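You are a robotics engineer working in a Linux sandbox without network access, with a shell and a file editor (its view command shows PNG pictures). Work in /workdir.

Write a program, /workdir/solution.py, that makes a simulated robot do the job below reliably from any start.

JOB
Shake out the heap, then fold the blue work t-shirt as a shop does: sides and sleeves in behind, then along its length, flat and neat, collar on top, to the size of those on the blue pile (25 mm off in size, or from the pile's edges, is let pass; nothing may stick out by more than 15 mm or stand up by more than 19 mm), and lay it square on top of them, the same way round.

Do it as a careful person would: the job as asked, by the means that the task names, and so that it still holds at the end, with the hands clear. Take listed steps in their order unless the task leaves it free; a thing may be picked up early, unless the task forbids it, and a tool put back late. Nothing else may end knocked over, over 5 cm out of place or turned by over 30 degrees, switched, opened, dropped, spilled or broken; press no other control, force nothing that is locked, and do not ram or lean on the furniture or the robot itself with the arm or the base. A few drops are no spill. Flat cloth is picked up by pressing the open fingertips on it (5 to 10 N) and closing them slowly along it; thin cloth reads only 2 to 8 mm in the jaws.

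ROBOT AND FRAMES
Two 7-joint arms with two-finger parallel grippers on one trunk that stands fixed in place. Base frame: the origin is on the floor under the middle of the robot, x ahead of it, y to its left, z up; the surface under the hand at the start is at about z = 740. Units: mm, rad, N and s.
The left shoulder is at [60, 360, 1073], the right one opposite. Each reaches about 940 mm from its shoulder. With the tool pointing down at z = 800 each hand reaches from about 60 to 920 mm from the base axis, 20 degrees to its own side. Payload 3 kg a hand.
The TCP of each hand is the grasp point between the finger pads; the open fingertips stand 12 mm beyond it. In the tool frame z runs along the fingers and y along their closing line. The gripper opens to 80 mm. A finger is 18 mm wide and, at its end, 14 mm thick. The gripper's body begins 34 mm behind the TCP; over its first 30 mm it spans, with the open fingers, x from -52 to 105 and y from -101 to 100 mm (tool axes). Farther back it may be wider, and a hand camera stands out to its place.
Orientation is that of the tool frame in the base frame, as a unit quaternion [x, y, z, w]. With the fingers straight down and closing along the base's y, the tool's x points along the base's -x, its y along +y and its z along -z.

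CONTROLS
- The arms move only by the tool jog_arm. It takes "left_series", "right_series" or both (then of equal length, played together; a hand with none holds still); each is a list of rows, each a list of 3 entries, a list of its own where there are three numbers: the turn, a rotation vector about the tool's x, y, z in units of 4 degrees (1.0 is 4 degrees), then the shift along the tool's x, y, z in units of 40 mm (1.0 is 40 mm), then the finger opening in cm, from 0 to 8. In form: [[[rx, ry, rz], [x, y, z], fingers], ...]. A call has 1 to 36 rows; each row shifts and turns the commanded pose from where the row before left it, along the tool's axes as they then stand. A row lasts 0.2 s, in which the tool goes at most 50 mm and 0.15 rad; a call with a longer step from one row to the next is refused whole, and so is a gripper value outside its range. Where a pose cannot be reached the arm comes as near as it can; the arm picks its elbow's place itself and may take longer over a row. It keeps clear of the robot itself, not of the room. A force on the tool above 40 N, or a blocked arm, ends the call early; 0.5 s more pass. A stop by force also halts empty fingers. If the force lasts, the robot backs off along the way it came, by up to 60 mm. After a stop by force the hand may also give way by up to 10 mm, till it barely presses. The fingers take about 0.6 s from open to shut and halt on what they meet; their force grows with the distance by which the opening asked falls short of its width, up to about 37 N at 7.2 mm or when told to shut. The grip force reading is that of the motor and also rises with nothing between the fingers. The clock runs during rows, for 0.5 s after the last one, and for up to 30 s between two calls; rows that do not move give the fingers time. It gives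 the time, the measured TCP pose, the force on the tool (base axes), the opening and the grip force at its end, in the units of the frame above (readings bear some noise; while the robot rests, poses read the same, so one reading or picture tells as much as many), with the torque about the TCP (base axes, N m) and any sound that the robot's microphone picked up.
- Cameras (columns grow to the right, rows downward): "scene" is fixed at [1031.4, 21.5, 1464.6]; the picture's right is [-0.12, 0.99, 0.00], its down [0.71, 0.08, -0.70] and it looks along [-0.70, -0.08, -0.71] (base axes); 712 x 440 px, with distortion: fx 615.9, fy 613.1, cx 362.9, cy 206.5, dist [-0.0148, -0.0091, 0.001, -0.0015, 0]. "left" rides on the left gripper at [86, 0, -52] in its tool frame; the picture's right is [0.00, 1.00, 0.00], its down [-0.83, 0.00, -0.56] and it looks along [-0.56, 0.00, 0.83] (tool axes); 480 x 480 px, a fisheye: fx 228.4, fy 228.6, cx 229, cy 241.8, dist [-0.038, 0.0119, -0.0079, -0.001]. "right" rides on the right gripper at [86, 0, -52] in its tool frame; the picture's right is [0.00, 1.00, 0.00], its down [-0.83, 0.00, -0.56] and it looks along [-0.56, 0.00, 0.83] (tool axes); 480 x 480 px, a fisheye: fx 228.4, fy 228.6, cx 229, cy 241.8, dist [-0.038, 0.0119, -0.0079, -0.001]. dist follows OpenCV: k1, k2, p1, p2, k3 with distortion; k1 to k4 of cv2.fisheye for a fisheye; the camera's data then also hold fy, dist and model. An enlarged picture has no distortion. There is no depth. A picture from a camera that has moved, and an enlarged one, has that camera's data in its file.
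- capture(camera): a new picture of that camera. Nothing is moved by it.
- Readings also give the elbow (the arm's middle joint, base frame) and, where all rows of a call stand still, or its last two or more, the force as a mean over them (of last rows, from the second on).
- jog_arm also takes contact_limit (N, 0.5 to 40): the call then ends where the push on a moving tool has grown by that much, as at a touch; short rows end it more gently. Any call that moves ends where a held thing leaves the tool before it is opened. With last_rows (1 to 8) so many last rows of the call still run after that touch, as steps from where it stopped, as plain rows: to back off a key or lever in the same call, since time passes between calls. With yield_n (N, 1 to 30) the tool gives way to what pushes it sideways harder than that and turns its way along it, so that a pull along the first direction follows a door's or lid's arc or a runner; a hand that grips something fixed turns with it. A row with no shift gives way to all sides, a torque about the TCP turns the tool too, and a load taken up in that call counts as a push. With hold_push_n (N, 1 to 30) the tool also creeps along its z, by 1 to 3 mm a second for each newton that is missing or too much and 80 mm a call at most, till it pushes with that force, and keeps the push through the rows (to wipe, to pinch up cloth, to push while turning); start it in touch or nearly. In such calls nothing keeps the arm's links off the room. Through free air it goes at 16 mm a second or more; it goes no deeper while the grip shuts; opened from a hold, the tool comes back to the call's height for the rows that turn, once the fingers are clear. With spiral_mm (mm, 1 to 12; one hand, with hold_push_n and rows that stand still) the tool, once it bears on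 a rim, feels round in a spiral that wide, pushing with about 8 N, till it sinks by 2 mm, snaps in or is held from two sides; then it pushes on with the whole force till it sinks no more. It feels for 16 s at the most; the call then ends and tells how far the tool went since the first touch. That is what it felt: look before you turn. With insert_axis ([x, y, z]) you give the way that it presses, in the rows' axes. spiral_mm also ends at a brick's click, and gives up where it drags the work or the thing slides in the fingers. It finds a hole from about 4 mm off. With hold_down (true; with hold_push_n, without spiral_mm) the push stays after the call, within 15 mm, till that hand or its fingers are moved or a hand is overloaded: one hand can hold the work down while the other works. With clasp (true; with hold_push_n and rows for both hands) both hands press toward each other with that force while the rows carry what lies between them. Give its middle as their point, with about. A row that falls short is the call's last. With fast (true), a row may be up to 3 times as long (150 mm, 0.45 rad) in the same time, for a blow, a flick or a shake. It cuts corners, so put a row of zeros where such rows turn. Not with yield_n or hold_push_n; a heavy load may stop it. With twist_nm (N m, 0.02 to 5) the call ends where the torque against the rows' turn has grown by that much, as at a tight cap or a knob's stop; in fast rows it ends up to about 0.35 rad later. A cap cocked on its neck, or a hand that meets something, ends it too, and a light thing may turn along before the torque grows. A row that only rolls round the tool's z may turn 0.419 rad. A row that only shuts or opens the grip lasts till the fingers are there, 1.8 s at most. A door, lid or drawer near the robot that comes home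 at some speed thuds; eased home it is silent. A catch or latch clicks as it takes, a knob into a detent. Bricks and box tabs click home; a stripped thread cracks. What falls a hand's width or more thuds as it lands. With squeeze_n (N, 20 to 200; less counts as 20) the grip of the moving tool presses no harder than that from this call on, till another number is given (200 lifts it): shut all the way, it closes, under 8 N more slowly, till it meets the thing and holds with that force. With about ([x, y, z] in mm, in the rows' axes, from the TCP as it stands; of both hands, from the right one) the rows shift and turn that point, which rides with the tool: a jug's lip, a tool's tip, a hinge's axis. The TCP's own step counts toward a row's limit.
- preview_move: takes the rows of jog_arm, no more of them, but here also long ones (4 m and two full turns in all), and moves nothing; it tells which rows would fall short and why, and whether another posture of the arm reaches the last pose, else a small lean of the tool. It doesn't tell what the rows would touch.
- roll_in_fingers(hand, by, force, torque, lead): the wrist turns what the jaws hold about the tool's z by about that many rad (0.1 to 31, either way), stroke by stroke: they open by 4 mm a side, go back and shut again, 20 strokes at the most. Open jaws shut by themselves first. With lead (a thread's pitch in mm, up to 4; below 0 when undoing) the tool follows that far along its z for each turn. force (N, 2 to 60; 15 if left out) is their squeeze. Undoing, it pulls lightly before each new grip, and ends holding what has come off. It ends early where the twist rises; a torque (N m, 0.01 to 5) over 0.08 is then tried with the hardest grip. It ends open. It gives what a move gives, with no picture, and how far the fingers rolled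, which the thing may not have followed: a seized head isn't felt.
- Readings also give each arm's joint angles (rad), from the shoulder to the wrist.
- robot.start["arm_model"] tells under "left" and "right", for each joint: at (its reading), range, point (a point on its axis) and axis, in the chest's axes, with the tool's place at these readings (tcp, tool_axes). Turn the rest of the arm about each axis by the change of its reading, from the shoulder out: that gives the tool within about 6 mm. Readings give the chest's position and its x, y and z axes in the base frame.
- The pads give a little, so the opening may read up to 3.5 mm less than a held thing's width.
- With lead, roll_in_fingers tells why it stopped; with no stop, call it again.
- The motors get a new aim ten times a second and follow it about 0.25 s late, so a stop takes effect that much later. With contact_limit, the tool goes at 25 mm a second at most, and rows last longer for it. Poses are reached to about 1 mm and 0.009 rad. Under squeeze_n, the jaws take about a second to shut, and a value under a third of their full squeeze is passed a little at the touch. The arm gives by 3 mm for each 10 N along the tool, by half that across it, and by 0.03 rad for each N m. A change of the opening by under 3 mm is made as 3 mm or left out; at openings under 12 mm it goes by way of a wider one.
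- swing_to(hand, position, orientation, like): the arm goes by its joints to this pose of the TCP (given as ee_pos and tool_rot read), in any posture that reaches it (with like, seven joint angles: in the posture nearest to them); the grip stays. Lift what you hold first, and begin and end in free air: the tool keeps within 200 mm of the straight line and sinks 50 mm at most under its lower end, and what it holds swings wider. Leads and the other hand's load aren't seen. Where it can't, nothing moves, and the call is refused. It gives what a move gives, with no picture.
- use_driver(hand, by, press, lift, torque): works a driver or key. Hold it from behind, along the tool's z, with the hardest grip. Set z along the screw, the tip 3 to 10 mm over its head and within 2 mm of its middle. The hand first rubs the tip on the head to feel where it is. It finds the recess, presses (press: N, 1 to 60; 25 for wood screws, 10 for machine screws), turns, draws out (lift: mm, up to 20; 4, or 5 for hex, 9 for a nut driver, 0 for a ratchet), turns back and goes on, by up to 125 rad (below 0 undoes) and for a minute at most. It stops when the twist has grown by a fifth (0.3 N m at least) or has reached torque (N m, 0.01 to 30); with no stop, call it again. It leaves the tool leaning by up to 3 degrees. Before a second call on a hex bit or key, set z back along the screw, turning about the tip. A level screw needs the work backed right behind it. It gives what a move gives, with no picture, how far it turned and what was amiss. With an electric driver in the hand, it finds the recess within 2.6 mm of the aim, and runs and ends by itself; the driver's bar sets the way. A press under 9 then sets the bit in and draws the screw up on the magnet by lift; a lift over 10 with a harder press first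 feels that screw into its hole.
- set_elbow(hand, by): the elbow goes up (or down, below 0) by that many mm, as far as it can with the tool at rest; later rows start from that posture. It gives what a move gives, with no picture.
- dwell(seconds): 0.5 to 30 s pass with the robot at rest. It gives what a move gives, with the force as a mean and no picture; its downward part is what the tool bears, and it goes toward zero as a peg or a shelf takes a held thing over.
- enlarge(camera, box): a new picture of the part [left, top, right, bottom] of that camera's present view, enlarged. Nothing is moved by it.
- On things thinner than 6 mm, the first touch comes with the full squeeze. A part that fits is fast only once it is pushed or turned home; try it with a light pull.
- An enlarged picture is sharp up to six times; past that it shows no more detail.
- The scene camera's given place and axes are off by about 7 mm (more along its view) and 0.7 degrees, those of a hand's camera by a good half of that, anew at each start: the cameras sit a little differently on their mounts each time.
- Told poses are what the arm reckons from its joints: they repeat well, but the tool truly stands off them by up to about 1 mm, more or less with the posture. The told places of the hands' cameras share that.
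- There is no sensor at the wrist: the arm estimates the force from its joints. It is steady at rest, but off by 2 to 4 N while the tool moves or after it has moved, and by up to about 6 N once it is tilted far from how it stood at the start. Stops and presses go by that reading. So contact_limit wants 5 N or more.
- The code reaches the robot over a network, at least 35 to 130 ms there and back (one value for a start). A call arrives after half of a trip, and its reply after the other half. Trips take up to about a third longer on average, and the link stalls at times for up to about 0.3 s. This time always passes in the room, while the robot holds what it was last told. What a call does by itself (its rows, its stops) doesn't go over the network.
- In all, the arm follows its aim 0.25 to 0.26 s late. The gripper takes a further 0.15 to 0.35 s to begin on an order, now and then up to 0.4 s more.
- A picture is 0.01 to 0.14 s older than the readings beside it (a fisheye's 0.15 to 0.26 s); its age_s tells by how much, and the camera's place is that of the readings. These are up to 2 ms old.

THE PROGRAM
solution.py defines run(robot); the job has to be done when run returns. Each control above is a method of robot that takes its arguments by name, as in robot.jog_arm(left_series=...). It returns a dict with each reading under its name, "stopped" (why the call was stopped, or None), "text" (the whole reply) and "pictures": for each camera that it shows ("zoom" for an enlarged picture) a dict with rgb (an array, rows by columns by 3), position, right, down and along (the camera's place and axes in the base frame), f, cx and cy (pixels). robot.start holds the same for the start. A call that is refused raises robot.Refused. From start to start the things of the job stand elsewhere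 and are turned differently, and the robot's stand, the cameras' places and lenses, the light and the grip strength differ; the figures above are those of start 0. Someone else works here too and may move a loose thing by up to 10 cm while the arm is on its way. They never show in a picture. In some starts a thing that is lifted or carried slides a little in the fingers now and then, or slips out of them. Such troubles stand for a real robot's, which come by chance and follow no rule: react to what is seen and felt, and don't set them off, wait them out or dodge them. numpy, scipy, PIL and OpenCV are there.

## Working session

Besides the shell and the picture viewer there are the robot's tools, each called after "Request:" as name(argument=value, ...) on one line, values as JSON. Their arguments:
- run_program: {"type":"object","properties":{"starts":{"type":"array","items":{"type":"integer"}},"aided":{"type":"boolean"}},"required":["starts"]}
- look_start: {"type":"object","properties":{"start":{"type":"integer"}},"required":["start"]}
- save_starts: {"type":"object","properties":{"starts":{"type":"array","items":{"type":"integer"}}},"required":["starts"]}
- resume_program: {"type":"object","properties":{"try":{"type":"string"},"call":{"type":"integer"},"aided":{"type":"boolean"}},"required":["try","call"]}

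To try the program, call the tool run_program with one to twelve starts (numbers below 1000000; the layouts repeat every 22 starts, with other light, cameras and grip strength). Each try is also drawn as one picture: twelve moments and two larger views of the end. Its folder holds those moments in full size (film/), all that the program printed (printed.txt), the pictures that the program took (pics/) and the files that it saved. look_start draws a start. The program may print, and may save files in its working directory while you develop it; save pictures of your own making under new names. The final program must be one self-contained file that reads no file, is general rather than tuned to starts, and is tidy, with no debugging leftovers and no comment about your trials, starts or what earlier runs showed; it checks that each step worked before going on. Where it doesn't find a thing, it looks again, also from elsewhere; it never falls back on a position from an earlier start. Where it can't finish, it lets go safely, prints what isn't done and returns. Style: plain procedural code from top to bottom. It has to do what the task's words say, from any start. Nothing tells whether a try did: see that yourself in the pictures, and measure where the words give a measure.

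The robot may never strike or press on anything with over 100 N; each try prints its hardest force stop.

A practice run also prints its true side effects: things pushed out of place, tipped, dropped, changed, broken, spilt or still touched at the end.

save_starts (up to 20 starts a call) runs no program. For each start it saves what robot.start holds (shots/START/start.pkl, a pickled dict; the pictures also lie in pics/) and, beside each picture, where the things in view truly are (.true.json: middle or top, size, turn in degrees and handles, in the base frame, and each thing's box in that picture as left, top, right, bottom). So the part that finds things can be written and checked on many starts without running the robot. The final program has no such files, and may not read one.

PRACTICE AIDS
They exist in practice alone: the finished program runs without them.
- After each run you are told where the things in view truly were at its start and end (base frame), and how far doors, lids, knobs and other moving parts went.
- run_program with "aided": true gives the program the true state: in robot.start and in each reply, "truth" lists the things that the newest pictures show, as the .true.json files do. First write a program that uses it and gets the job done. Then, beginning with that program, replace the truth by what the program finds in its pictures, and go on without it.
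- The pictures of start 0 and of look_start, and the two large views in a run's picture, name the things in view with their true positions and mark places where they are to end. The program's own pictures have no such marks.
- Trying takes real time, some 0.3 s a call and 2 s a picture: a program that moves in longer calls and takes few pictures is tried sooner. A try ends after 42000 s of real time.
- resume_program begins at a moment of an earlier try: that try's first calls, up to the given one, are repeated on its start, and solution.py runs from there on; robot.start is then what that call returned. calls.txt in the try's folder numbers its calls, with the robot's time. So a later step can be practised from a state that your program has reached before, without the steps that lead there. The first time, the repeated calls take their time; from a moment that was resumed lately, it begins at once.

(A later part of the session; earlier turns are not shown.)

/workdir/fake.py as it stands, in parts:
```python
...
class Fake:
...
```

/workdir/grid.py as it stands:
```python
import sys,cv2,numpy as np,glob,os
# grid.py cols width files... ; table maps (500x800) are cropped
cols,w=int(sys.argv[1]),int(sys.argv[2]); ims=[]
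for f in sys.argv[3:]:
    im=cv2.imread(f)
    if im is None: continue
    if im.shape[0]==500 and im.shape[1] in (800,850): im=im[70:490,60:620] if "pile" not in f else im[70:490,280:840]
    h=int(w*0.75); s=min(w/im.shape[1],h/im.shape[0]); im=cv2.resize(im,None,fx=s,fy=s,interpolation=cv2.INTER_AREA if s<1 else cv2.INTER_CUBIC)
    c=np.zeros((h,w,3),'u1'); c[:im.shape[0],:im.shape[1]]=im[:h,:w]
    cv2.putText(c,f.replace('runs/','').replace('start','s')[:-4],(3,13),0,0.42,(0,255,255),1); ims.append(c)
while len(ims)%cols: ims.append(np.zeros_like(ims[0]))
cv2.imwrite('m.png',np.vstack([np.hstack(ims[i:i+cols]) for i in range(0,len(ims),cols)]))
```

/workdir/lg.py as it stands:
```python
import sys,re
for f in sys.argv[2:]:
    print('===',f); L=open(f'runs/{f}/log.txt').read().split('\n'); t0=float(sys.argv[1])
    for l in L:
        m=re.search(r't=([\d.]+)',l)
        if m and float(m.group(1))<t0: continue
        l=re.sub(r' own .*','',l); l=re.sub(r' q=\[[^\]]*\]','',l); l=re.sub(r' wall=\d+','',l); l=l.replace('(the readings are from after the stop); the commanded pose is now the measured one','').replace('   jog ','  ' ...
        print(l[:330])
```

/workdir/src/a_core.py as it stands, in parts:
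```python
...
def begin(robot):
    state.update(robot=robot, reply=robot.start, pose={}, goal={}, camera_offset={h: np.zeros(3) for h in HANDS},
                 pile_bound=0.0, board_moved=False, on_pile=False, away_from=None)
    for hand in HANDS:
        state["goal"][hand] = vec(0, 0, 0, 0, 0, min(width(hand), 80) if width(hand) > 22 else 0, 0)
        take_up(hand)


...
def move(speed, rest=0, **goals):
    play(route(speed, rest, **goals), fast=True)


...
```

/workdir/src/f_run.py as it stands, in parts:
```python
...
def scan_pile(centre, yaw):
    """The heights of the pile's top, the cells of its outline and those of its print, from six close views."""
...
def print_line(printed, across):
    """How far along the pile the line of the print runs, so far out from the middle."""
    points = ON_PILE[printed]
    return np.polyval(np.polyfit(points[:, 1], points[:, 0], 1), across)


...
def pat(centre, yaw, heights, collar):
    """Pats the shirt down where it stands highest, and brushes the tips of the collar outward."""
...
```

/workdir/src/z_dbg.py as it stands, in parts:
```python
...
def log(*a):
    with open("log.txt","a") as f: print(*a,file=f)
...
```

View /workdir/m2.png

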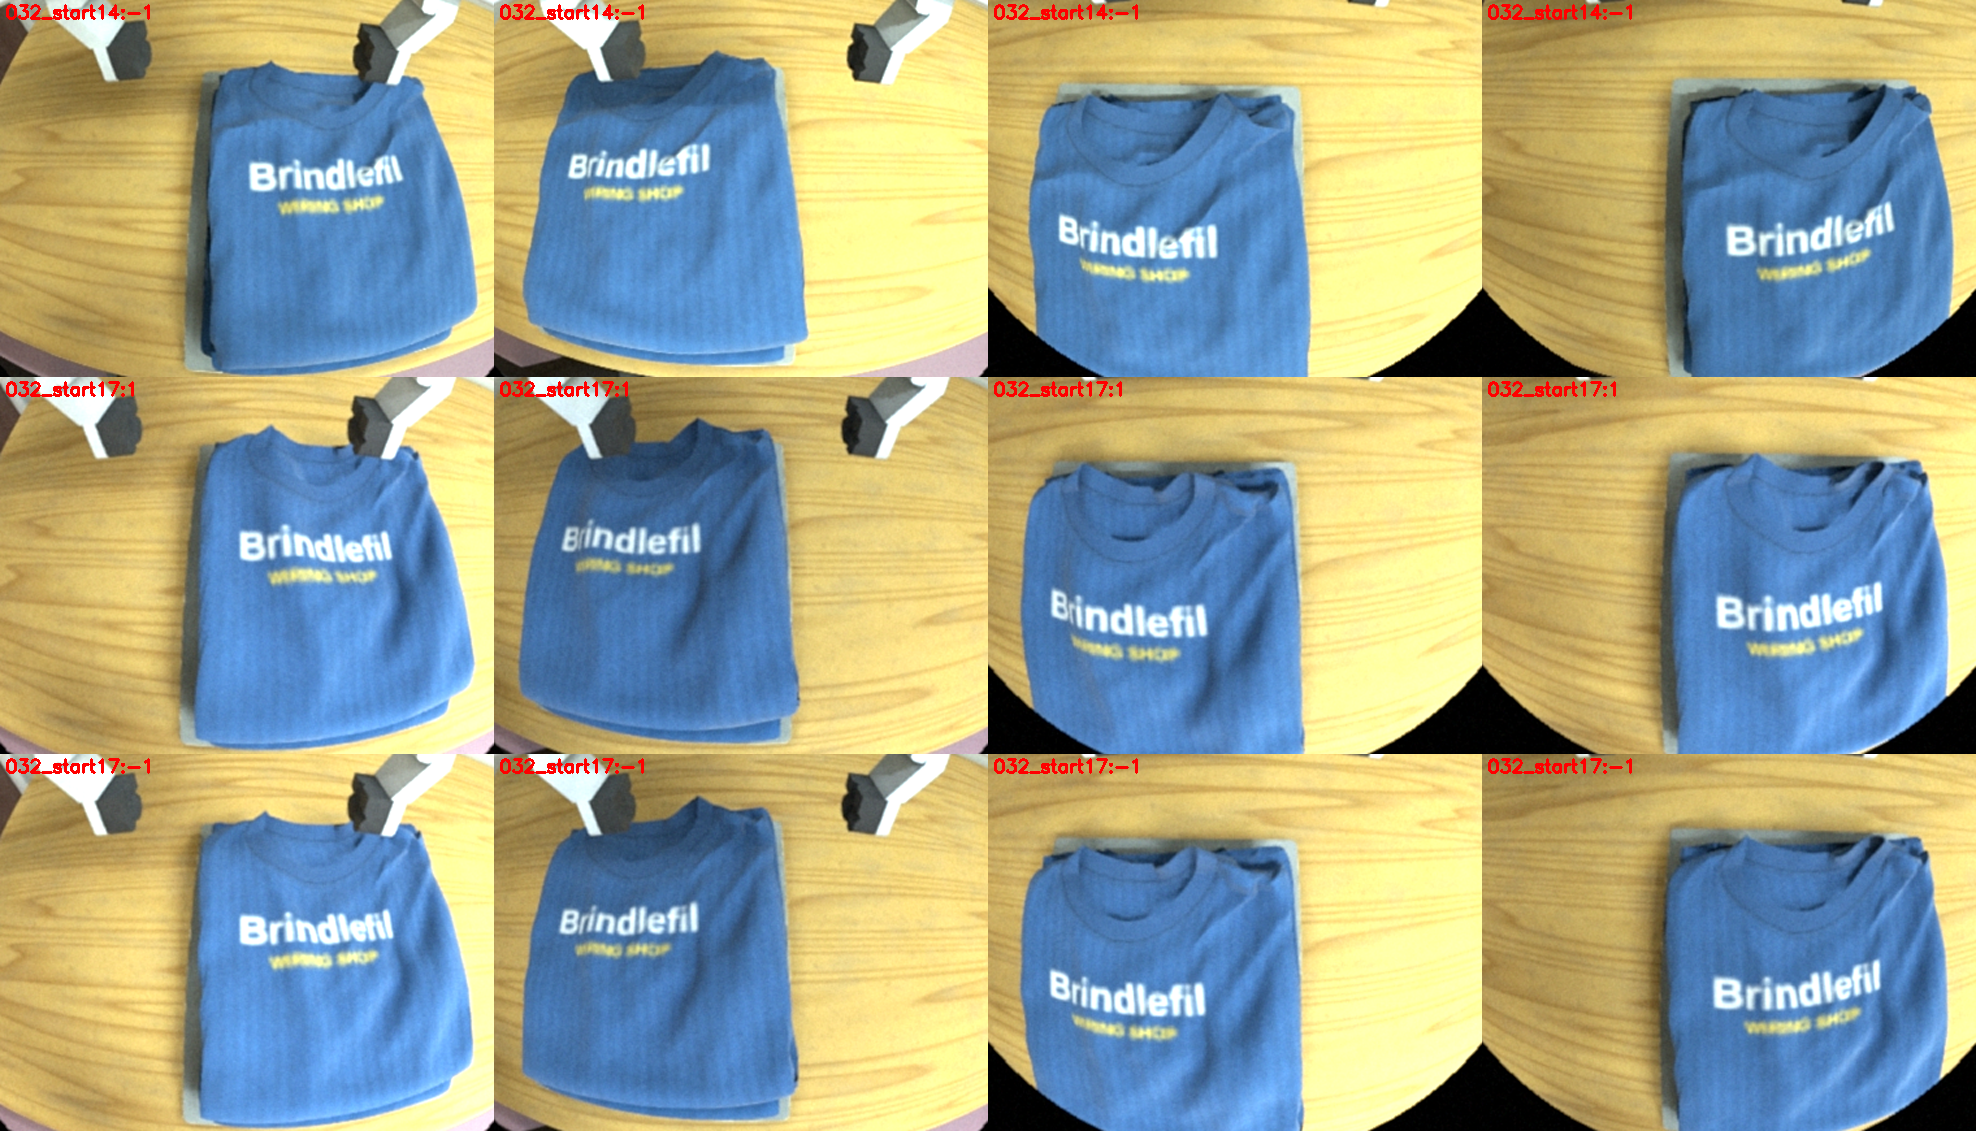

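```bash
cd /workdir && python3 lg.py 284 032_start14 | cut -c1-200 | head -24; grep -i -E "refus" runs/032_start14/calls.txt | head; sed -n 132,150p runs/032_start14/calls.txt; cat fake.py | head -60
```

```text
=== 032_start14
  t=284.4 rows=4 | r [582,-297,1002] err=[1,0,0] 0.2deg F=[0,-1,0] w=79.9 
[smooth] t=284.4 base=45.0 top=40.0 median=22.0 shorts=[-3.6,0.8] shift=[1.0,13.0] box=[-166.0,-156.0,168.0,136.0]
[TRUE] t=284.4 top=46.0 centre=[-6,-11] corners=[[-161,119],[-151,-154],[167,-127],[156,131]] hem/cuffs=[[154,31],[141,-82],[17,33],[19,-72]] neck=[149,0]
  t=287.0 rows=2 | r [501,-328,891] err=[0,0,0] 0.3deg F=[0,-2,0] w=29.8 
  t=288.0 rows=1 | r [501,-329,920] err=[0,0,-1] 0.5deg F=[0,-2,-1] w=29.8 
  t=289.3 rows=4 | r [447,-292,1002] err=[0,1,0] 0.3deg F=[0,-1,0] w=80.1 
  t=290.5 rows=3 | r [462,-378,1002] err=[0,-1,0] 0.3deg F=[2,-2,0] w=80.1 
  t=291.9 rows=4 | r [439,-487,1002] err=[0,0,0] 0.4deg F=[-1,-1,0] w=80.1 
  t=294.1 rows=4 | r [593,-472,1002] err=[0,-1,0] 0.3deg F=[1,0,0] w=80.1 
  t=296.1 rows=3 | r [608,-406,1002] err=[0,0,0] 0.3deg F=[-1,-2,-2] w=80.1 
  t=297.5 rows=4 | r [582,-297,1002] err=[0,0,0] 0.2deg F=[1,-1,-2] w=80.1 
[smooth] t=297.5 base=45.0 top=46.0 median=22.0 shorts=[-4.3,0.8] shift=[1.3,13.1] box=[-166.0,-156.0,168.0,136.0]
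[TRUE] t=297.5 top=46.0 centre=[-6,-11] corners=[[-161,119],[-151,-154],[167,-127],[156,131]] hem/cuffs=[[154,31],[141,-82],[17,33],[19,-72]] neck=[149,0]
  t=299.8 rows=2 | r [495,-326,897] err=[0,0,0] 0.3deg F=[3,-1,0] w=29.6 
  t=307.7 rows=139 | r [376,-293,866] err=[0,0,0] 0.2deg F=[2,-1,-1] w=29.6 
  t=308.5 rows=1 | r [376,-293,926] err=[0,0,0] 0.1deg F=[-1,-1,1] w=29.6 
  t=309.9 rows=4 | r [448,-293,1002] err=[1,0,0] 0.4deg F=[0,0,-1] w=79.6 
  t=311.3 rows=3 | r [463,-377,1003] err=[0,0,1] 0.3deg F=[-1,0,0] w=79.6 
  t=312.7 rows=4 | r [438,-488,1002] err=[0,0,0] 0.3deg F=[0,1,1] w=79.6 
  t=314.3 rows=4 | r [594,-470,1001] err=[0,1,-1] 0.5deg F=[0,0,-2] w=79.6 
  t=315.5 rows=3 | r [607,-406,1002] err=[-1,1,0] 0.6deg F=[1,-2,0] w=79.6 
  t=316.9 rows=4 | r [582,-296,1003] err=[1,0,1] 0.3deg F=[1,-2,0] w=79.6 
[smooth] t=316.9 base=45.0 top=46.0 median=22.0 shorts=[-4.5,1.8] shift=[0.8,13.3] box=[-166.0,-156.0,168.0,136.0]
132 283.0 s capture
133 284.4 s jog_arm
134 284.4 s capture
135 287.0 s jog_arm
136 288.0 s jog_arm
137 289.3 s jog_arm
138 289.4 s capture
139 290.5 s jog_arm
140 290.6 s capture
141 291.9 s jog_arm
142 292.0 s capture
143 294.1 s jog_arm
144 294.2 s capture
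145 296.1 s jog_arm
146 296.2 s capture
147 297.5 s jog_arm
148 297.6 s capture
149 299.8 s jog_arm
150 307.7 s jog_arm
"""Kinematic stand-in for the robot: checks rows and reach offline."""
import numpy as np, pickle, kin
from scipy.spatial.transform import Rotation as Rot
class Fake:
    class Refused(Exception): pass
    def __init__(s, start=0):
        s.start=pickle.load(open(f'/workdir/shots/{start}/start.pkl','rb')); s.t=0
        s.q={h:np.array(s.start[h+'_joint angles']) for h in ('left','right')}
        s.cmd={h:(np.array(s.start[h+'_ee_pos']),Rot.from_quat(s.start[h+'_tool_rot'])) for h in s.q}; s.w={h:80 for h in s.q}
    def reply(s):
        r={'stopped':None,'text':'','time':s.t,'pictures':s.start['pictures']}
        for h in s.q:
            p,R,_,_=kin.fk(h,s.q[h]); r[h+'_ee_pos']=p; r[h+'_tool_rot']=Rot.from_matrix(R).as_quat(); r[h+'_force']=[0,0,0]; r[h+'_grip_width']=max(s.w[h],3); r[h+'_joint angles']=s.q[h]
        return r
    def jog_arm(s, left_series=None, right_series=None, fast=False, **kw):
        n=len(left_series or right_series); s.t+=0.5+0.2*n; worst={}; gap=1e9
        for k in range(n):
            for h,rows in (('left',left_series),('right',right_series)):
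                if not rows: continue
                t,d,g=rows[k]; assert np.linalg.norm(d)*40<=(150 if fast else 50)+1e-6 and np.radians(np.linalg.norm(t)*4)<=(0.45 if fast else 0.15)+1e-6 and 0<=g<=8,(rows[k])
                p,R=s.cmd[h]; p=p+R.apply(np.array(d)*40); R=R*Rot.from_rotvec(np.array(t)*4,degrees=True); s.cmd[h]=(p,R); s.w[h]=g*10
                s.q[h],e,a=kin.ik(h,p,R,s.q[h],25)
                if e+3*a>max(4,worst.get(h,[0])[0]): worst[h]=(e+3*a,k,n,np.round(p),round(e),round(a),np.round(s.q[h],2))
            P={}
            for h in s.q:
                t,R,pts,_=kin.fk(h,s.q[h]); body=[t-R[:,2]*65+R[:,1]*y for y in (-70,0,70)]+[t-R[:,2]*52+R[:,0]*70]
                P[h]=np.vstack([np.linspace(pts[3],pts[4],6),np.linspace(pts[4],pts[6],2),np.linspace(pts[6],t-R[:,2]*65,3),body])
            gap=min(gap,np.linalg.norm(P['left'][:,None]-P['right'][None],axis=2).min())
        for h,v in worst.items(): print('  SHORT',f't={s.t:.1f}',h,*v[1:])
        if gap<150: print('  CLOSE',f't={s.t:.1f}',round(gap),np.round(s.cmd['left'][0]),np.round(s.cmd['right'][0]))
        return s.reply()
    def capture(s,camera): return s.reply()
    def swing_to(s,hand,position,orientation,like=None):
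        R=Rot.from_quat(orientation); s.q[hand],e,a=kin.ik(hand,position,R,like,200); s.cmd[hand]=(np.array(position),R); s.t+=3; print('  swing',hand,round(e),round(a)); return s.reply()
```

```bash
cd /workdir && cat > t15.py <<'E'
import pickle,numpy as np, solution as S, fake, traceback
S.dbg_reply=lambda p:None; S.dbg_scan=lambda *a:None
P,c,tr,yaw=pickle.load(open('runs/032_start14/views_pile2.pkl','rb'))
R=fake.Fake(14); S.begin(R)
it=iter(P); S.look=lambda *a,**k:{"right":(lambda p:dict(p,rgb=p['raw']))(next(it))}
h,o,pr=S.scan_pile(c,yaw)
real=R.jog_arm
def j(**k):
    rows=k['right_series']; print(len(rows),k.get('fast'),max(np.linalg.norm(r[1])*40 for r in rows),max(np.radians(np.linalg.norm(r[0])*4) for r in rows)); return real(**dict(k,fast=True))
R.jog_arm=j
S.move(500,right=(582,-297,250,0,-12,80,0))
print(c,yaw); S.pat(c,yaw,h-45,S.print_line(pr,0)+160)
E
python3 t15.py
```

```text
3 True 69.55832884070118 0.06981317007977322
[ 449.57663477 -386.86161051] 0.5365686618257968
2 True 70.46537198800345 0.10482421721423994
36 None 40.00000000000003 0.1789496884213367
36 None 42.81646879414512 0.18762303926122703
36 None 39.00000000000003 0.16148135148151818
27 None 39.63032298631954 4.4475363873328816e-06
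1 True 59.99979432220273 1.8230823603965827e-06
```

```bash
cd /workdir && grep -h -A1 "^def " old/src009/[d-f]*.py old/src011/[d-f]*.py | grep -v "^--" | cut -c1-170; sed -n 1,60p exp011.py | cut -c1-190; ls runs/00[789]_start* runs/011_start0 | grep -v "^k" | tr '\n' ' ' | cut -c1-2500
```

```text
def crease_of(rim):
    """The near edge of the shirt: a point on it and the way to the collar."""
def fold_far_side(middle):
    """Folds the far side and its sleeve over the back of the shirt, which lies face down."""
def fold_length(middle):
    """Takes the strip by its shoulders, turns it collar to the robot and lays it down folded over."""
def run(robot):
    begin(robot)
    c=ints(truth()["centre"][:2])
    k={649:0,585:3,613:2,607:6,536:1,496:5}.get(c[0],0)
    DBG["close"]={0:(3,2),3:(1,4),2:(4,0)}.get(k,(5,3)); DBG["radial"]=k==5
    survey()
    hold_by_diagonal()
    hold_by_side()
    middle=lay_sideways(None,90)
    span=hold_by_fold_line(middle)
    middle=lay_sideways(span,-90)
    strip=fold_far_side(middle)
    packet=fold_length(vec(strip[0]+40,middle[1]))
    move(400,right=(packet[0],-420,300,0))
    view,mask,rim=shirt_in(look(left=packet)["left"],12)
    dbg_img("packet",view,mask); dbg("packet","scene",rect=np.r_[cv2.minAreaRect(rim.astype("f4"))[1]])
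runs/007_start0: calls.txt d01_heap.png d02_pinched_left.png d03_hang.png d04_tail.png d05_tail_scene.png d06_pinched_right.png d07_diagonal_scene.png d08_third laid_scene.png d09_third.png d10_third_scene.png d11_pinched_left.png d12_spread_scene.png d13_laid_scene.png d14_flat_scene.png d15_flat_left.png d16_flat_right.png film.png log.txt printed.txt solution.py  runs/007_start1: calls.txt d01_heap.png d02_pinched_left.png d03_hang.png d04_tail.png d05_tail_scene.png d06_pinched_right.png d07_diagonal_scene.png d08_third laid_scene.png d09_third.png d10_third_scene.png d11_pinched_left.png d12_spread_scene.png d13_laid_scene.png d14_flat_scene.png d15_flat_left.png d16_flat_right.png film.png log.txt printed.txt solution.py  runs/007_start2: calls.txt d01_heap.png d02_pinched_left.png d03_hang.png d04_tail.png d05_tail_scene.png d06_pinched_right.png d07_diagonal_scene.png d08_third laid_scene.png d09_third.png d10_third_scene.png d11_pinched_left.png d12_spread_scene.png d13_laid_scene.png d14_flat_scene.png d15_flat_left.png d16_flat_right.png film.png log.txt printed.txt solution.py  runs/007_start3: calls.txt d01_heap.png d02_pinched_left.png d03_hang.png d04_tail.png d05_tail_scene.png d06_pinched_right.png d07_diagonal_scene.png d08_third laid_scene.png d09_third.png d10_third_scene.png d11_pinched_left.png d12_spread_scene.png d13_laid_scene.png d14_flat_scene.png d15_flat_left.png d16_flat_right.png film.png log.txt printed.txt solution.py  runs/007_start5: calls.txt d01_heap.png d02_pinched_left.png d03_hang.png d04_tail.png d05_tail_scene.png d06_pinched_right.png d07_diagonal_scene.png d08_third laid_scene.png d09_third.png d10_third_scene.png d11_pinched_right.png d12_spread_scene.png d13_laid_scene.png d14_flat_scene.png d15_flat_left.png d16_flat_right.png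 film.png log.txt printed.txt solution.py  runs/007_start6: calls.txt d01_heap.png d02_pinched_left.png d03_hang.png d04_tail.png d05_tail_scene.png d06_pinched_right.png d07_diagonal_scene.png d08_third laid_scene.png d09_third.png d10_third_scene.png d11_pinched_right.png d12_spread_scene.png d13_laid_scene.png d14_flat_scene.png d15_flat_left.png d16_flat_right.png film.png log.txt printed.txt solution.py  runs/008_start7: calls.txt film.png log.txt printed.txt solution.py  runs/009_start0: calls.txt d01_heap.png d02_pinched_left.png d03_hang.png d04_tail.png d05_pinched_right.png d06_third.png d07_pinched_left.png d08_spread_scene.png d09_laid_scene.png d10_flat_left.png d11_flat_righgrep: old/src009/[d-f]*.py: No such file or directory
```

```bash
cd /workdir && cat > t16.py <<'E'
import glob,pickle,numpy as np,sys,re
for d in sorted(sum((glob.glob(f'runs/{p}_start*') for p in sys.argv[1:]),[])):
    last=None; strip=None
    for k in sorted(glob.glob(d+'/k*.pkl')):
        P,st,tr=pickle.load(open(k,'rb'))
        t=[x for x in tr or [] if x['name'].startswith('blue work')]
        if t and len(P)==2 and 0.5<t[0]['lies_open']<0.6: strip=t[0]
        if list(P)==['left'] and t and t[0]['lies_open']<0.35: last=t[0],st
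    if last:
        t,st=last; c=np.array(t['corners']); c=c[np.argsort(-c[:,1])]; n=t['neck']; f=c[:2][np.argsort(c[:2,0])]
        L=open(d+'/log.txt').read().split('\n'); i=max(k for k,l in enumerate(L) if l.startswith('[strip')); j=next(k for k in range(i,len(L)) if L[k].startswith('[pinched'))
        ys=[int(y) for y in re.findall(r'\| [rl] \[-?\d+, (-?\d+)',L[j-1])]
        print(d[5:].ljust(12),'fold-neck',f[:,1]-n[1],'z',f[:,2]-740,'hem',np.array(t['own_corners'])[:2,1]-n[1],'hemz',np.array(t['own_corners'])[:2,2]-740,'top',t['top_z']-740,'| pinch-neck',np.array(ys)-strip['neck'][1],'corner-neck',np.array(strip['own_corners'])[:2,1]-strip['neck'][1],'z',np.array(strip['own_corners'])[:2,2]-740,'edge-pinch',st['left']-ys[0])
E
python3 t16.py 027 028 029 030 032
```

```text
027_start0   fold-neck [331. 322.] z [11.  2.] hem [23. 28.] hemz [20. 11.] top 44.0 | pinch-neck [654. 636.] corner-neck [665. 645.] z [ 8. 10.] edge-pinch 34.0
027_start19  fold-neck [306. 315.] z [-30. -13.] hem [26. 58.] hemz [21.  8.] top 44.0 | pinch-neck [655. 643.] corner-neck [669. 640.] z [ 6. 20.] edge-pinch 68.0
027_start20  fold-neck [334. 333.] z [23. 11.] hem [30. 40.] hemz [11. 17.] top 44.0 | pinch-neck [651. 639.] corner-neck [661. 644.] z [7. 9.] edge-pinch 40.0
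027_start4   fold-neck [316. 321.] z [-30.  -9.] hem [32. 43.] hemz [7. 6.] top 51.0 | pinch-neck [654. 638.] corner-neck [671. 636.] z [ 7. 13.] edge-pinch 67.0
027_start8   fold-neck [323. 322.] z [28. 24.] hem [27. 38.] hemz [14.  6.] top 56.0 | pinch-neck [654. 646.] corner-neck [668. 640.] z [ 8. 15.] edge-pinch 42.0
028_start0   fold-neck [340. 328.] z [ 0. 19.] hem [26. 70.] hemz [15. 16.] top 55.0 | pinch-neck [655. 638.] corner-neck [665. 638.] z [6. 9.] edge-pinch 36.0
028_start12  fold-neck [311. 314.] z [-31. -23.] hem [35. 21.] hemz [ 7. 12.] top 46.0 | pinch-neck [652. 638.] corner-neck [662. 649.] z [ 7. 12.] edge-pinch 32.0
028_start19  fold-neck [306. 321.] z [-34. -17.] hem [29. 38.] hemz [12.  7.] top 37.0 | pinch-neck [641. 630.] corner-neck [654. 634.] z [8. 9.] edge-pinch 69.0
029_start12  fold-neck [301. 319.] z [-38. -11.] hem [29. 39.] hemz [24. 11.] top 40.0 | pinch-neck [645. 639.] corner-neck [663. 639.] z [ 7. 15.] edge-pinch 40.0
029_start13  fold-neck [338. 330.] z [17. 16.] hem [27. 29.] hemz [14. 12.] top 52.0 | pinch-neck [651. 647.] corner-neck [665. 653.] z [16. 16.] edge-pinch 48.0
029_start21  fold-neck [335. 329.] z [22. 20.] hem [30. 57.] hemz [13. 16.] top 48.0 | pinch-neck [651. 643.] corner-neck [663. 643.] z [ 7. 19.] edge-pinch 40.0
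029_start4   fold-neck [321. 324.] z [-16. -13.] hem [39. 50.] hemz [11. 11.] top 47.0 | pinch-neck [655. 637.] corner-neck [665. 637.] z [7. 9.] edge-pinch 64.0
030_start1   fold-neck [340. 336.] z [18. 15.] hem [38. 74.] hemz [21. 16.] top 45.0 | pinch-neck [649. 637.] corner-neck [662. 634.] z [ 7. 18.] edge-pinch 66.0
030_start2   fold-neck [335. 332.] z [20. 17.] hem [27. 30.] hemz [13. 15.] top 40.0 | pinch-neck [643. 641.] corner-neck [657. 644.] z [8. 9.] edge-pinch 75.0
030_start3   fold-neck [320. 330.] z [21. 18.] hem [27. 40.] hemz [10. 20.] top 42.0 | pinch-neck [649. 644.] corner-neck [661. 645.] z [8. 9.] edge-pinch 68.0
030_start6   fold-neck [333. 339.] z [19.  8.] hem [20. 44.] hemz [16. 18.] top 41.0 | pinch-neck [645. 637.] corner-neck [661. 637.] z [ 6. 13.] edge-pinch 74.0
030_start7   fold-neck [338. 331.] z [15. 22.] hem [33. 58.] hemz [12. 12.] top 55.0 | pinch-neck [650. 645.] corner-neck [665. 652.] z [ 8. 13.] edge-pinch 77.0
030_start9   fold-neck [329. 325.] z [31. 29.] hem [24. 33.] hemz [15. 10.] top 54.0 | pinch-neck [649. 640.] corner-neck [663. 648.] z [ 8. 12.] edge-pinch 67.0
032_start10  fold-neck [321. 322.] z [-30.  -9.] hem [44. 59.] hemz [19. 16.] top 42.0 | pinch-neck [654. 640.] corner-neck [665. 642.] z [8. 8.] edge-pinch 38.0
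032_start11  fold-neck [329. 327.] z [21. 17.] hem [20. 34.] hemz [10. 12.] top 49.0 | pinch-neck [644. 634.] corner-neck [659. 638.] z [ 8. 10.] edge-pinch 70.0
032_start14  fold-neck [325. 337.] z [13. 23.] hem [21. 23.] hemz [7. 9.] top 40.0 | pinch-neck [643. 638.] corner-neck [657. 646.] z [8. 9.] edge-pinch 41.0
032_start16  fold-neck [329. 315.] z [-4. 24.] hem [33. 28.] hemz [12.  8.] top 49.0 | pinch-neck [654. 643.] corner-neck [664. 651.] z [ 8. 10.] edge-pinch 42.0
032_start17  fold-neck [314. 343.] z [11. 21.] hem [12. 33.] hemz [9. 6.] top 38.0 | pinch-neck [641. 636.] corner-neck [660. 639.] z [ 7. 18.] edge-pinch 75.0
032_start18  fold-neck [330. 328.] z [ 9. -4.] hem [24. 33.] hemz [4. 6.] top 39.0 | pinch-neck [653. 643.] corner-neck [667. 649.] z [ 8. 13.] edge-pinch 60.0
```

```bash
cd /workdir && ls runs/011_start*/d*packet*.png runs/01[2-6]_start3/d*.png | tr '\n' ' '; python3 grid.py 5 400 runs/011_start*/d*_packet.png $(ls runs/01[2-6]_start3/d*.png | head -19)
```

```text
runs/011_start2/d09_packet.png runs/011_start2/d10_packet_scene.png runs/011_start3/d09_packet.png runs/011_start3/d10_packet_scene.png runs/011_start5/d09_packet.png runs/011_start5/d10_packet_scene.png runs/012_start3/d01_drag.png runs/012_start3/d02_step.png runs/012_start3/d03_on.png runs/012_start3/d04_end_top.png runs/012_start3/d05_end_side.png runs/013_start3/d01_lift.png runs/013_start3/d02_drag.png runs/013_start3/d03_step.png runs/013_start3/d04_on.png runs/013_start3/d05_end_top.png runs/013_start3/d06_end_side.png runs/014_start3/d01_lift.png runs/014_start3/d02_step.png runs/014_start3/d03_on.png runs/014_start3/d04_end_top.png runs/014_start3/d05_end_side.png runs/015_start3/d01_step.png runs/015_start3/d02_half.png runs/015_start3/d03_on.png runs/015_start3/d04_end_top.png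 runs/015_start3/d05_end_side.png runs/016_start3/d01_hang.png runs/016_start3/d02_over.png runs/016_start3/d03_end_top.png runs/016_start3/d04_end_side.png 
```

View /workdir/m.png

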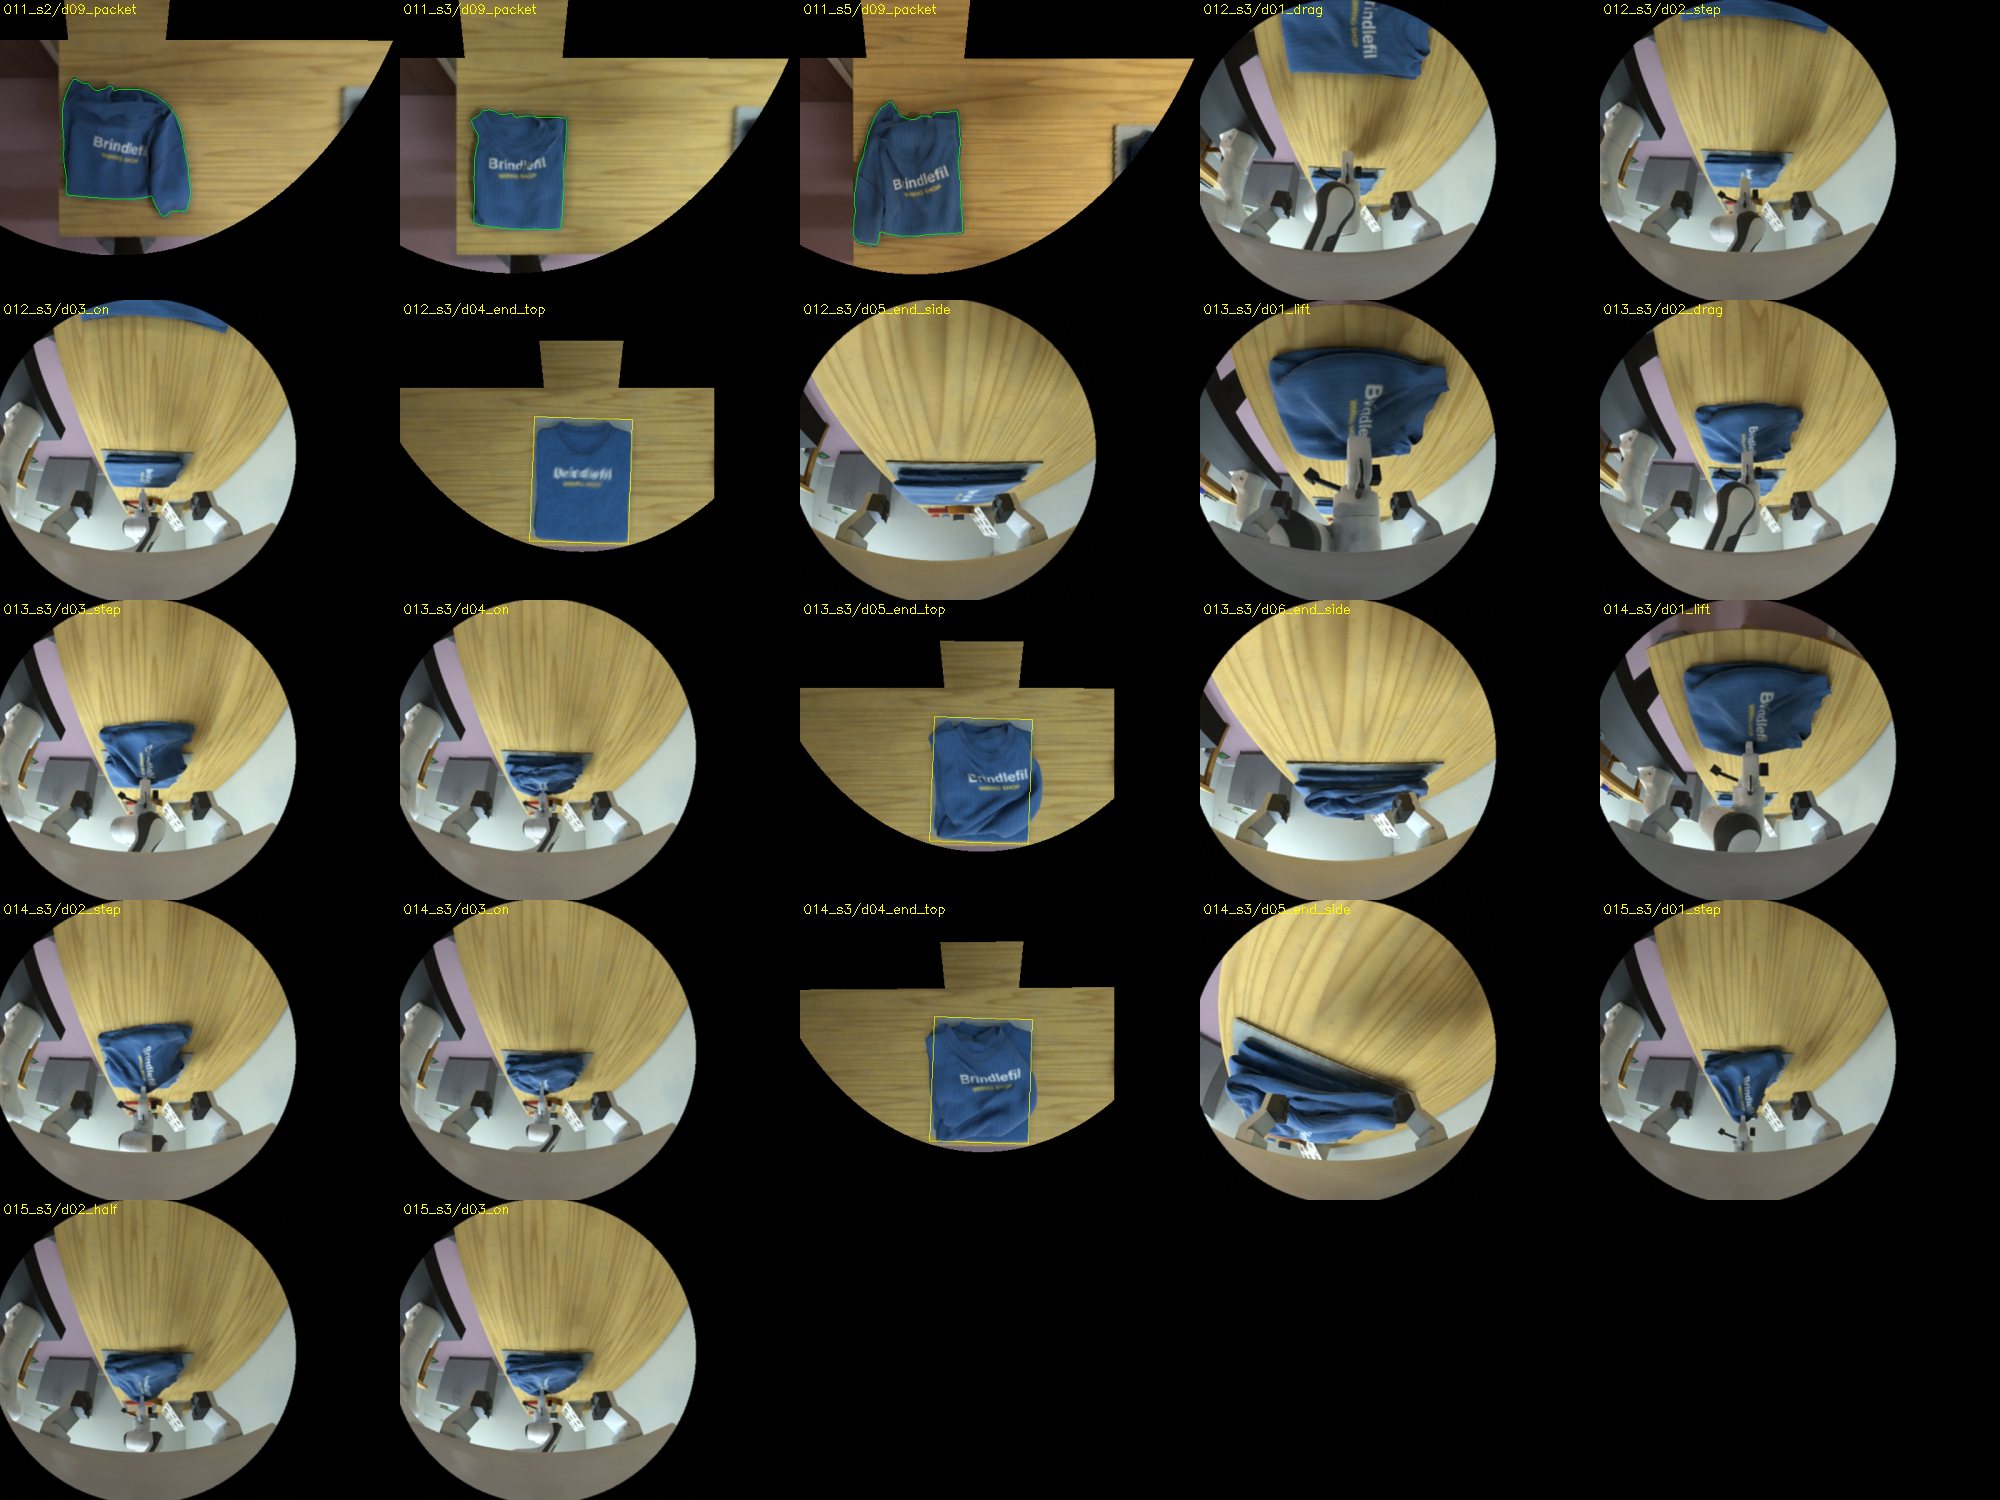

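```bash
cd /workdir && python3 - <<'E'
import cv2,glob,pickle,numpy as np
ims=[]
for d in ('032_start10','030_start1','032_start11','032_start16','030_start7','028_start0'):
    for k in sorted(glob.glob(f'runs/{d}/k*.pkl')):
        P,st,tr=pickle.load(open(k,'rb'))
        if list(P)==['left']: p=P['left']
    im=np.clip(p['rgb'][::-1,::-1,::-1]*1.5,0,255).astype('u1')[200:400,240:390]
    im=cv2.resize(im,None,fx=4.4,fy=4.4,interpolation=cv2.INTER_CUBIC); cv2.putText(im,d,(5,18),0,0.6,(0,0,255),2); ims.append(im)
cv2.imwrite('m.png',np.vstack([np.hstack(ims[:3]),np.hstack(ims[3:])]))
E
python3 lg.py 165 032_start10 | cut -c1-200 | head -24; grep -E " (18[5-9]|19[0-9]|20[0-5])\.[0-9] s" runs/032_start10/calls.txt;  python3 lg.py 240 032_start10 | cut -c1-200 | head -14
```

```text
=== 032_start10
  t=165.0 rows=4 | l [513,67,854] err=[-1,0,-6] 0.2deg F=[1,0,-2] w=24.1 | r [442,-409,856] err=[-1,-1,-4] 0.1deg F=[-1,1,0] w=23.8 
  t=167.2 rows=8 | l [563,-56,1103] err=[0,0,1] 0.2deg F=[2,-2,0] w=79.9 | r [588,-409,1102] err=[0,1,0] 0.1deg F=[0,0,0] w=79.9 
[strip] t=167.2 widths=[258.2,264.2,268.2,270.2,268.2,270.2,274.2,270.0] length=680.3 crease=[352.8,-186.4] up=-90.6
  t=168.7 rows=3 | l [598,77,952] err=[1,1,0] 0.4deg F=[1,0,0] w=50.0 
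  t=171.5 rows=10 | r [378,88,761] err=[0,0,1] 0.2deg F=[-1,2,2] w=49.7 | l [597,75,760] err=[1,-1,-1] 0.3deg F=[2,0,0] w=50.0 
  t=179.3 rows=0 | r [380,88,756] err=[1,0,-4] 0.4deg F=[-1,-1,7] w=5.0 | l [596,74,757] err=[0,-3,-4] 0.5deg F=[0,0,8] w=5.8 
[pinched] t=179.3
  t=183.0 rows=10 | l [589,286,1079] err=[0,1,-3] 0.1deg F=[1,0,0] w=5.0 | r [376,285,1078] err=[1,0,-4] 0.2deg F=[0,0,-1] w=4.3 
[drawn] t=183.0 short=17.0 y=285.0 height=330.0
  t=184.2 rows=2 | l [589,302,1082] err=[0,0,0] 0.1deg F=[0,0,0] w=5.0 | r [375,302,1082] err=[0,0,0] 0.3deg F=[0,0,-1] w=4.3 
[drawn] t=184.2 short=15.0 y=302.0 height=330.0
  t=185.4 rows=2 | l [589,317,1082] err=[0,0,0] 0.1deg F=[0,-1,-1] w=5.0 | r [374,318,1082] err=[-1,1,0] 0.3deg F=[0,0,-1] w=4.3 
[drawn] t=185.4 short=-3.0 y=317.0 height=330.0
  t=188.2 rows=7 | l [587,78,942] err=[-2,0,0] 0.3deg F=[0,0,0] w=5.0 | r [376,77,944] err=[1,-1,2] 0.5deg F=[0,0,-2] w=4.3 
[aim] t=188.2 end=[497.7,-89.0] x=497.7 tip=-162.0 top=-152.0 neckrim=-144.0
  t=190.8 rows=9 | l [604,-94,776] err=[0,-1,0] 0.2deg F=[0,1,-1] w=5.0 | r [391,-85,776] err=[0,0,0] 0.3deg F=[0,0,1] w=4.3 
  t=197.0 rows=4 | l [604,-93,776] err=[-1,-1,0] 0.2deg F=[1,0,-2] w=30.2 | r [390,-84,776] err=[0,1,0] 0.2deg F=[1,0,0] w=30.2 
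  t=198.6 rows=4 | l [604,-139,866] err=[0,-1,0] 0.1deg F=[0,0,-1] w=30.2 | r [390,-130,865] err=[-1,0,-1] 0.4deg F=[0,-1,-1] w=30.2 
[folded] t=198.6
  t=200.5 rows=5 | l [605,-77,946] err=[1,1,0] 0.2deg F=[1,-1,-1] w=30.2 | r [557,-481,1052] err=[-3,-1,0] 0.7deg F=[0,0,0] w=79.9 
  t=201.9 rows=4 | l [571,-10,1052] err=[0,-1,0] 0.4deg F=[0,-2,-1] w=79.9 
[packet] t=201.9 size=[326.2,271.5] widths=[262.1,266.6,268.6,270.6,272.4,272.6,272.6,276.0] mids=[134.5,133.1,135.1,134.9,135.0,135.7,136.6,137.4] up=-91.6
[ends] t=201.9 left=[385.9,-116.0] right=[600.2,-108.2]
77 185.4 s jog_arm
78 185.4 s capture
79 188.2 s jog_arm
80 188.2 s capture
81 190.8 s jog_arm
82 197.0 s jog_arm
83 198.6 s jog_arm
84 200.5 s jog_arm
85 201.9 s jog_arm
86 201.9 s capture
87 203.5 s jog_arm
=== 032_start10
  t=240.3 rows=0 | l [570,-9,1052] err=[0,0,0] 0.0deg F=[1,1,-1] w=79.9 
  t=241.4 rows=3 | l [571,-8,1051] err=[0,1,-1] 0.1deg F=[1,0,-1] w=79.9 
[packet] t=241.4 size=[328.4,272.7] widths=[260.1,266.5,269.9,272.7,272.7,274.4,272.7,275.9] mids=[134.8,132.6,135.4,135.5,136.5,136.4,136.5,137.4] up=-91.7
[ends] t=241.4 left=[386.8,-118.0] right=[601.1,-110.1]
  t=243.5 rows=3 | l [421,198,1052] err=[1,-2,0] 0.4deg F=[0,0,-1] w=79.9 
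  t=246.4 rows=8 | l [387,-118,764] err=[2,2,-1] 0.4deg F=[-1,-1,0] w=69.8 | r [603,-113,764] err=[0,0,-2] 0.2deg F=[0,0,0] w=69.1 
  t=251.8 rows=0 | l [388,-117,760] err=[3,3,-5] 0.3deg F=[-1,0,9] w=8.3 | r [602,-110,760] err=[-2,3,-6] 0.4deg F=[0,3,8] w=7.6 
[pinched] t=251.8
  t=253.7 rows=4 | l [387,-90,848] err=[0,1,-4] 0.4deg F=[0,-1,0] w=4.7 | r [602,-98,848] err=[0,-1,-4] 0.2deg F=[-1,0,-1] w=7.6 
[lifted] t=253.7
  t=259.2 rows=24 | l [295,-365,1114] err=[-1,0,0] 0.4deg F=[0,-1,0] w=4.7 | r [363,-568,1114] err=[-2,0,0] 0.2deg F=[0,0,-1] w=7.2 
[over] t=259.2
  t=264.4 rows=22 | l [597,-263,817] err=[1,1,4] 0.3deg F=[-1,0,3] w=4.7 | r [664,-468,815] err=[1,0,2] 0.4deg F=[-1,0,4] w=7.6 
```

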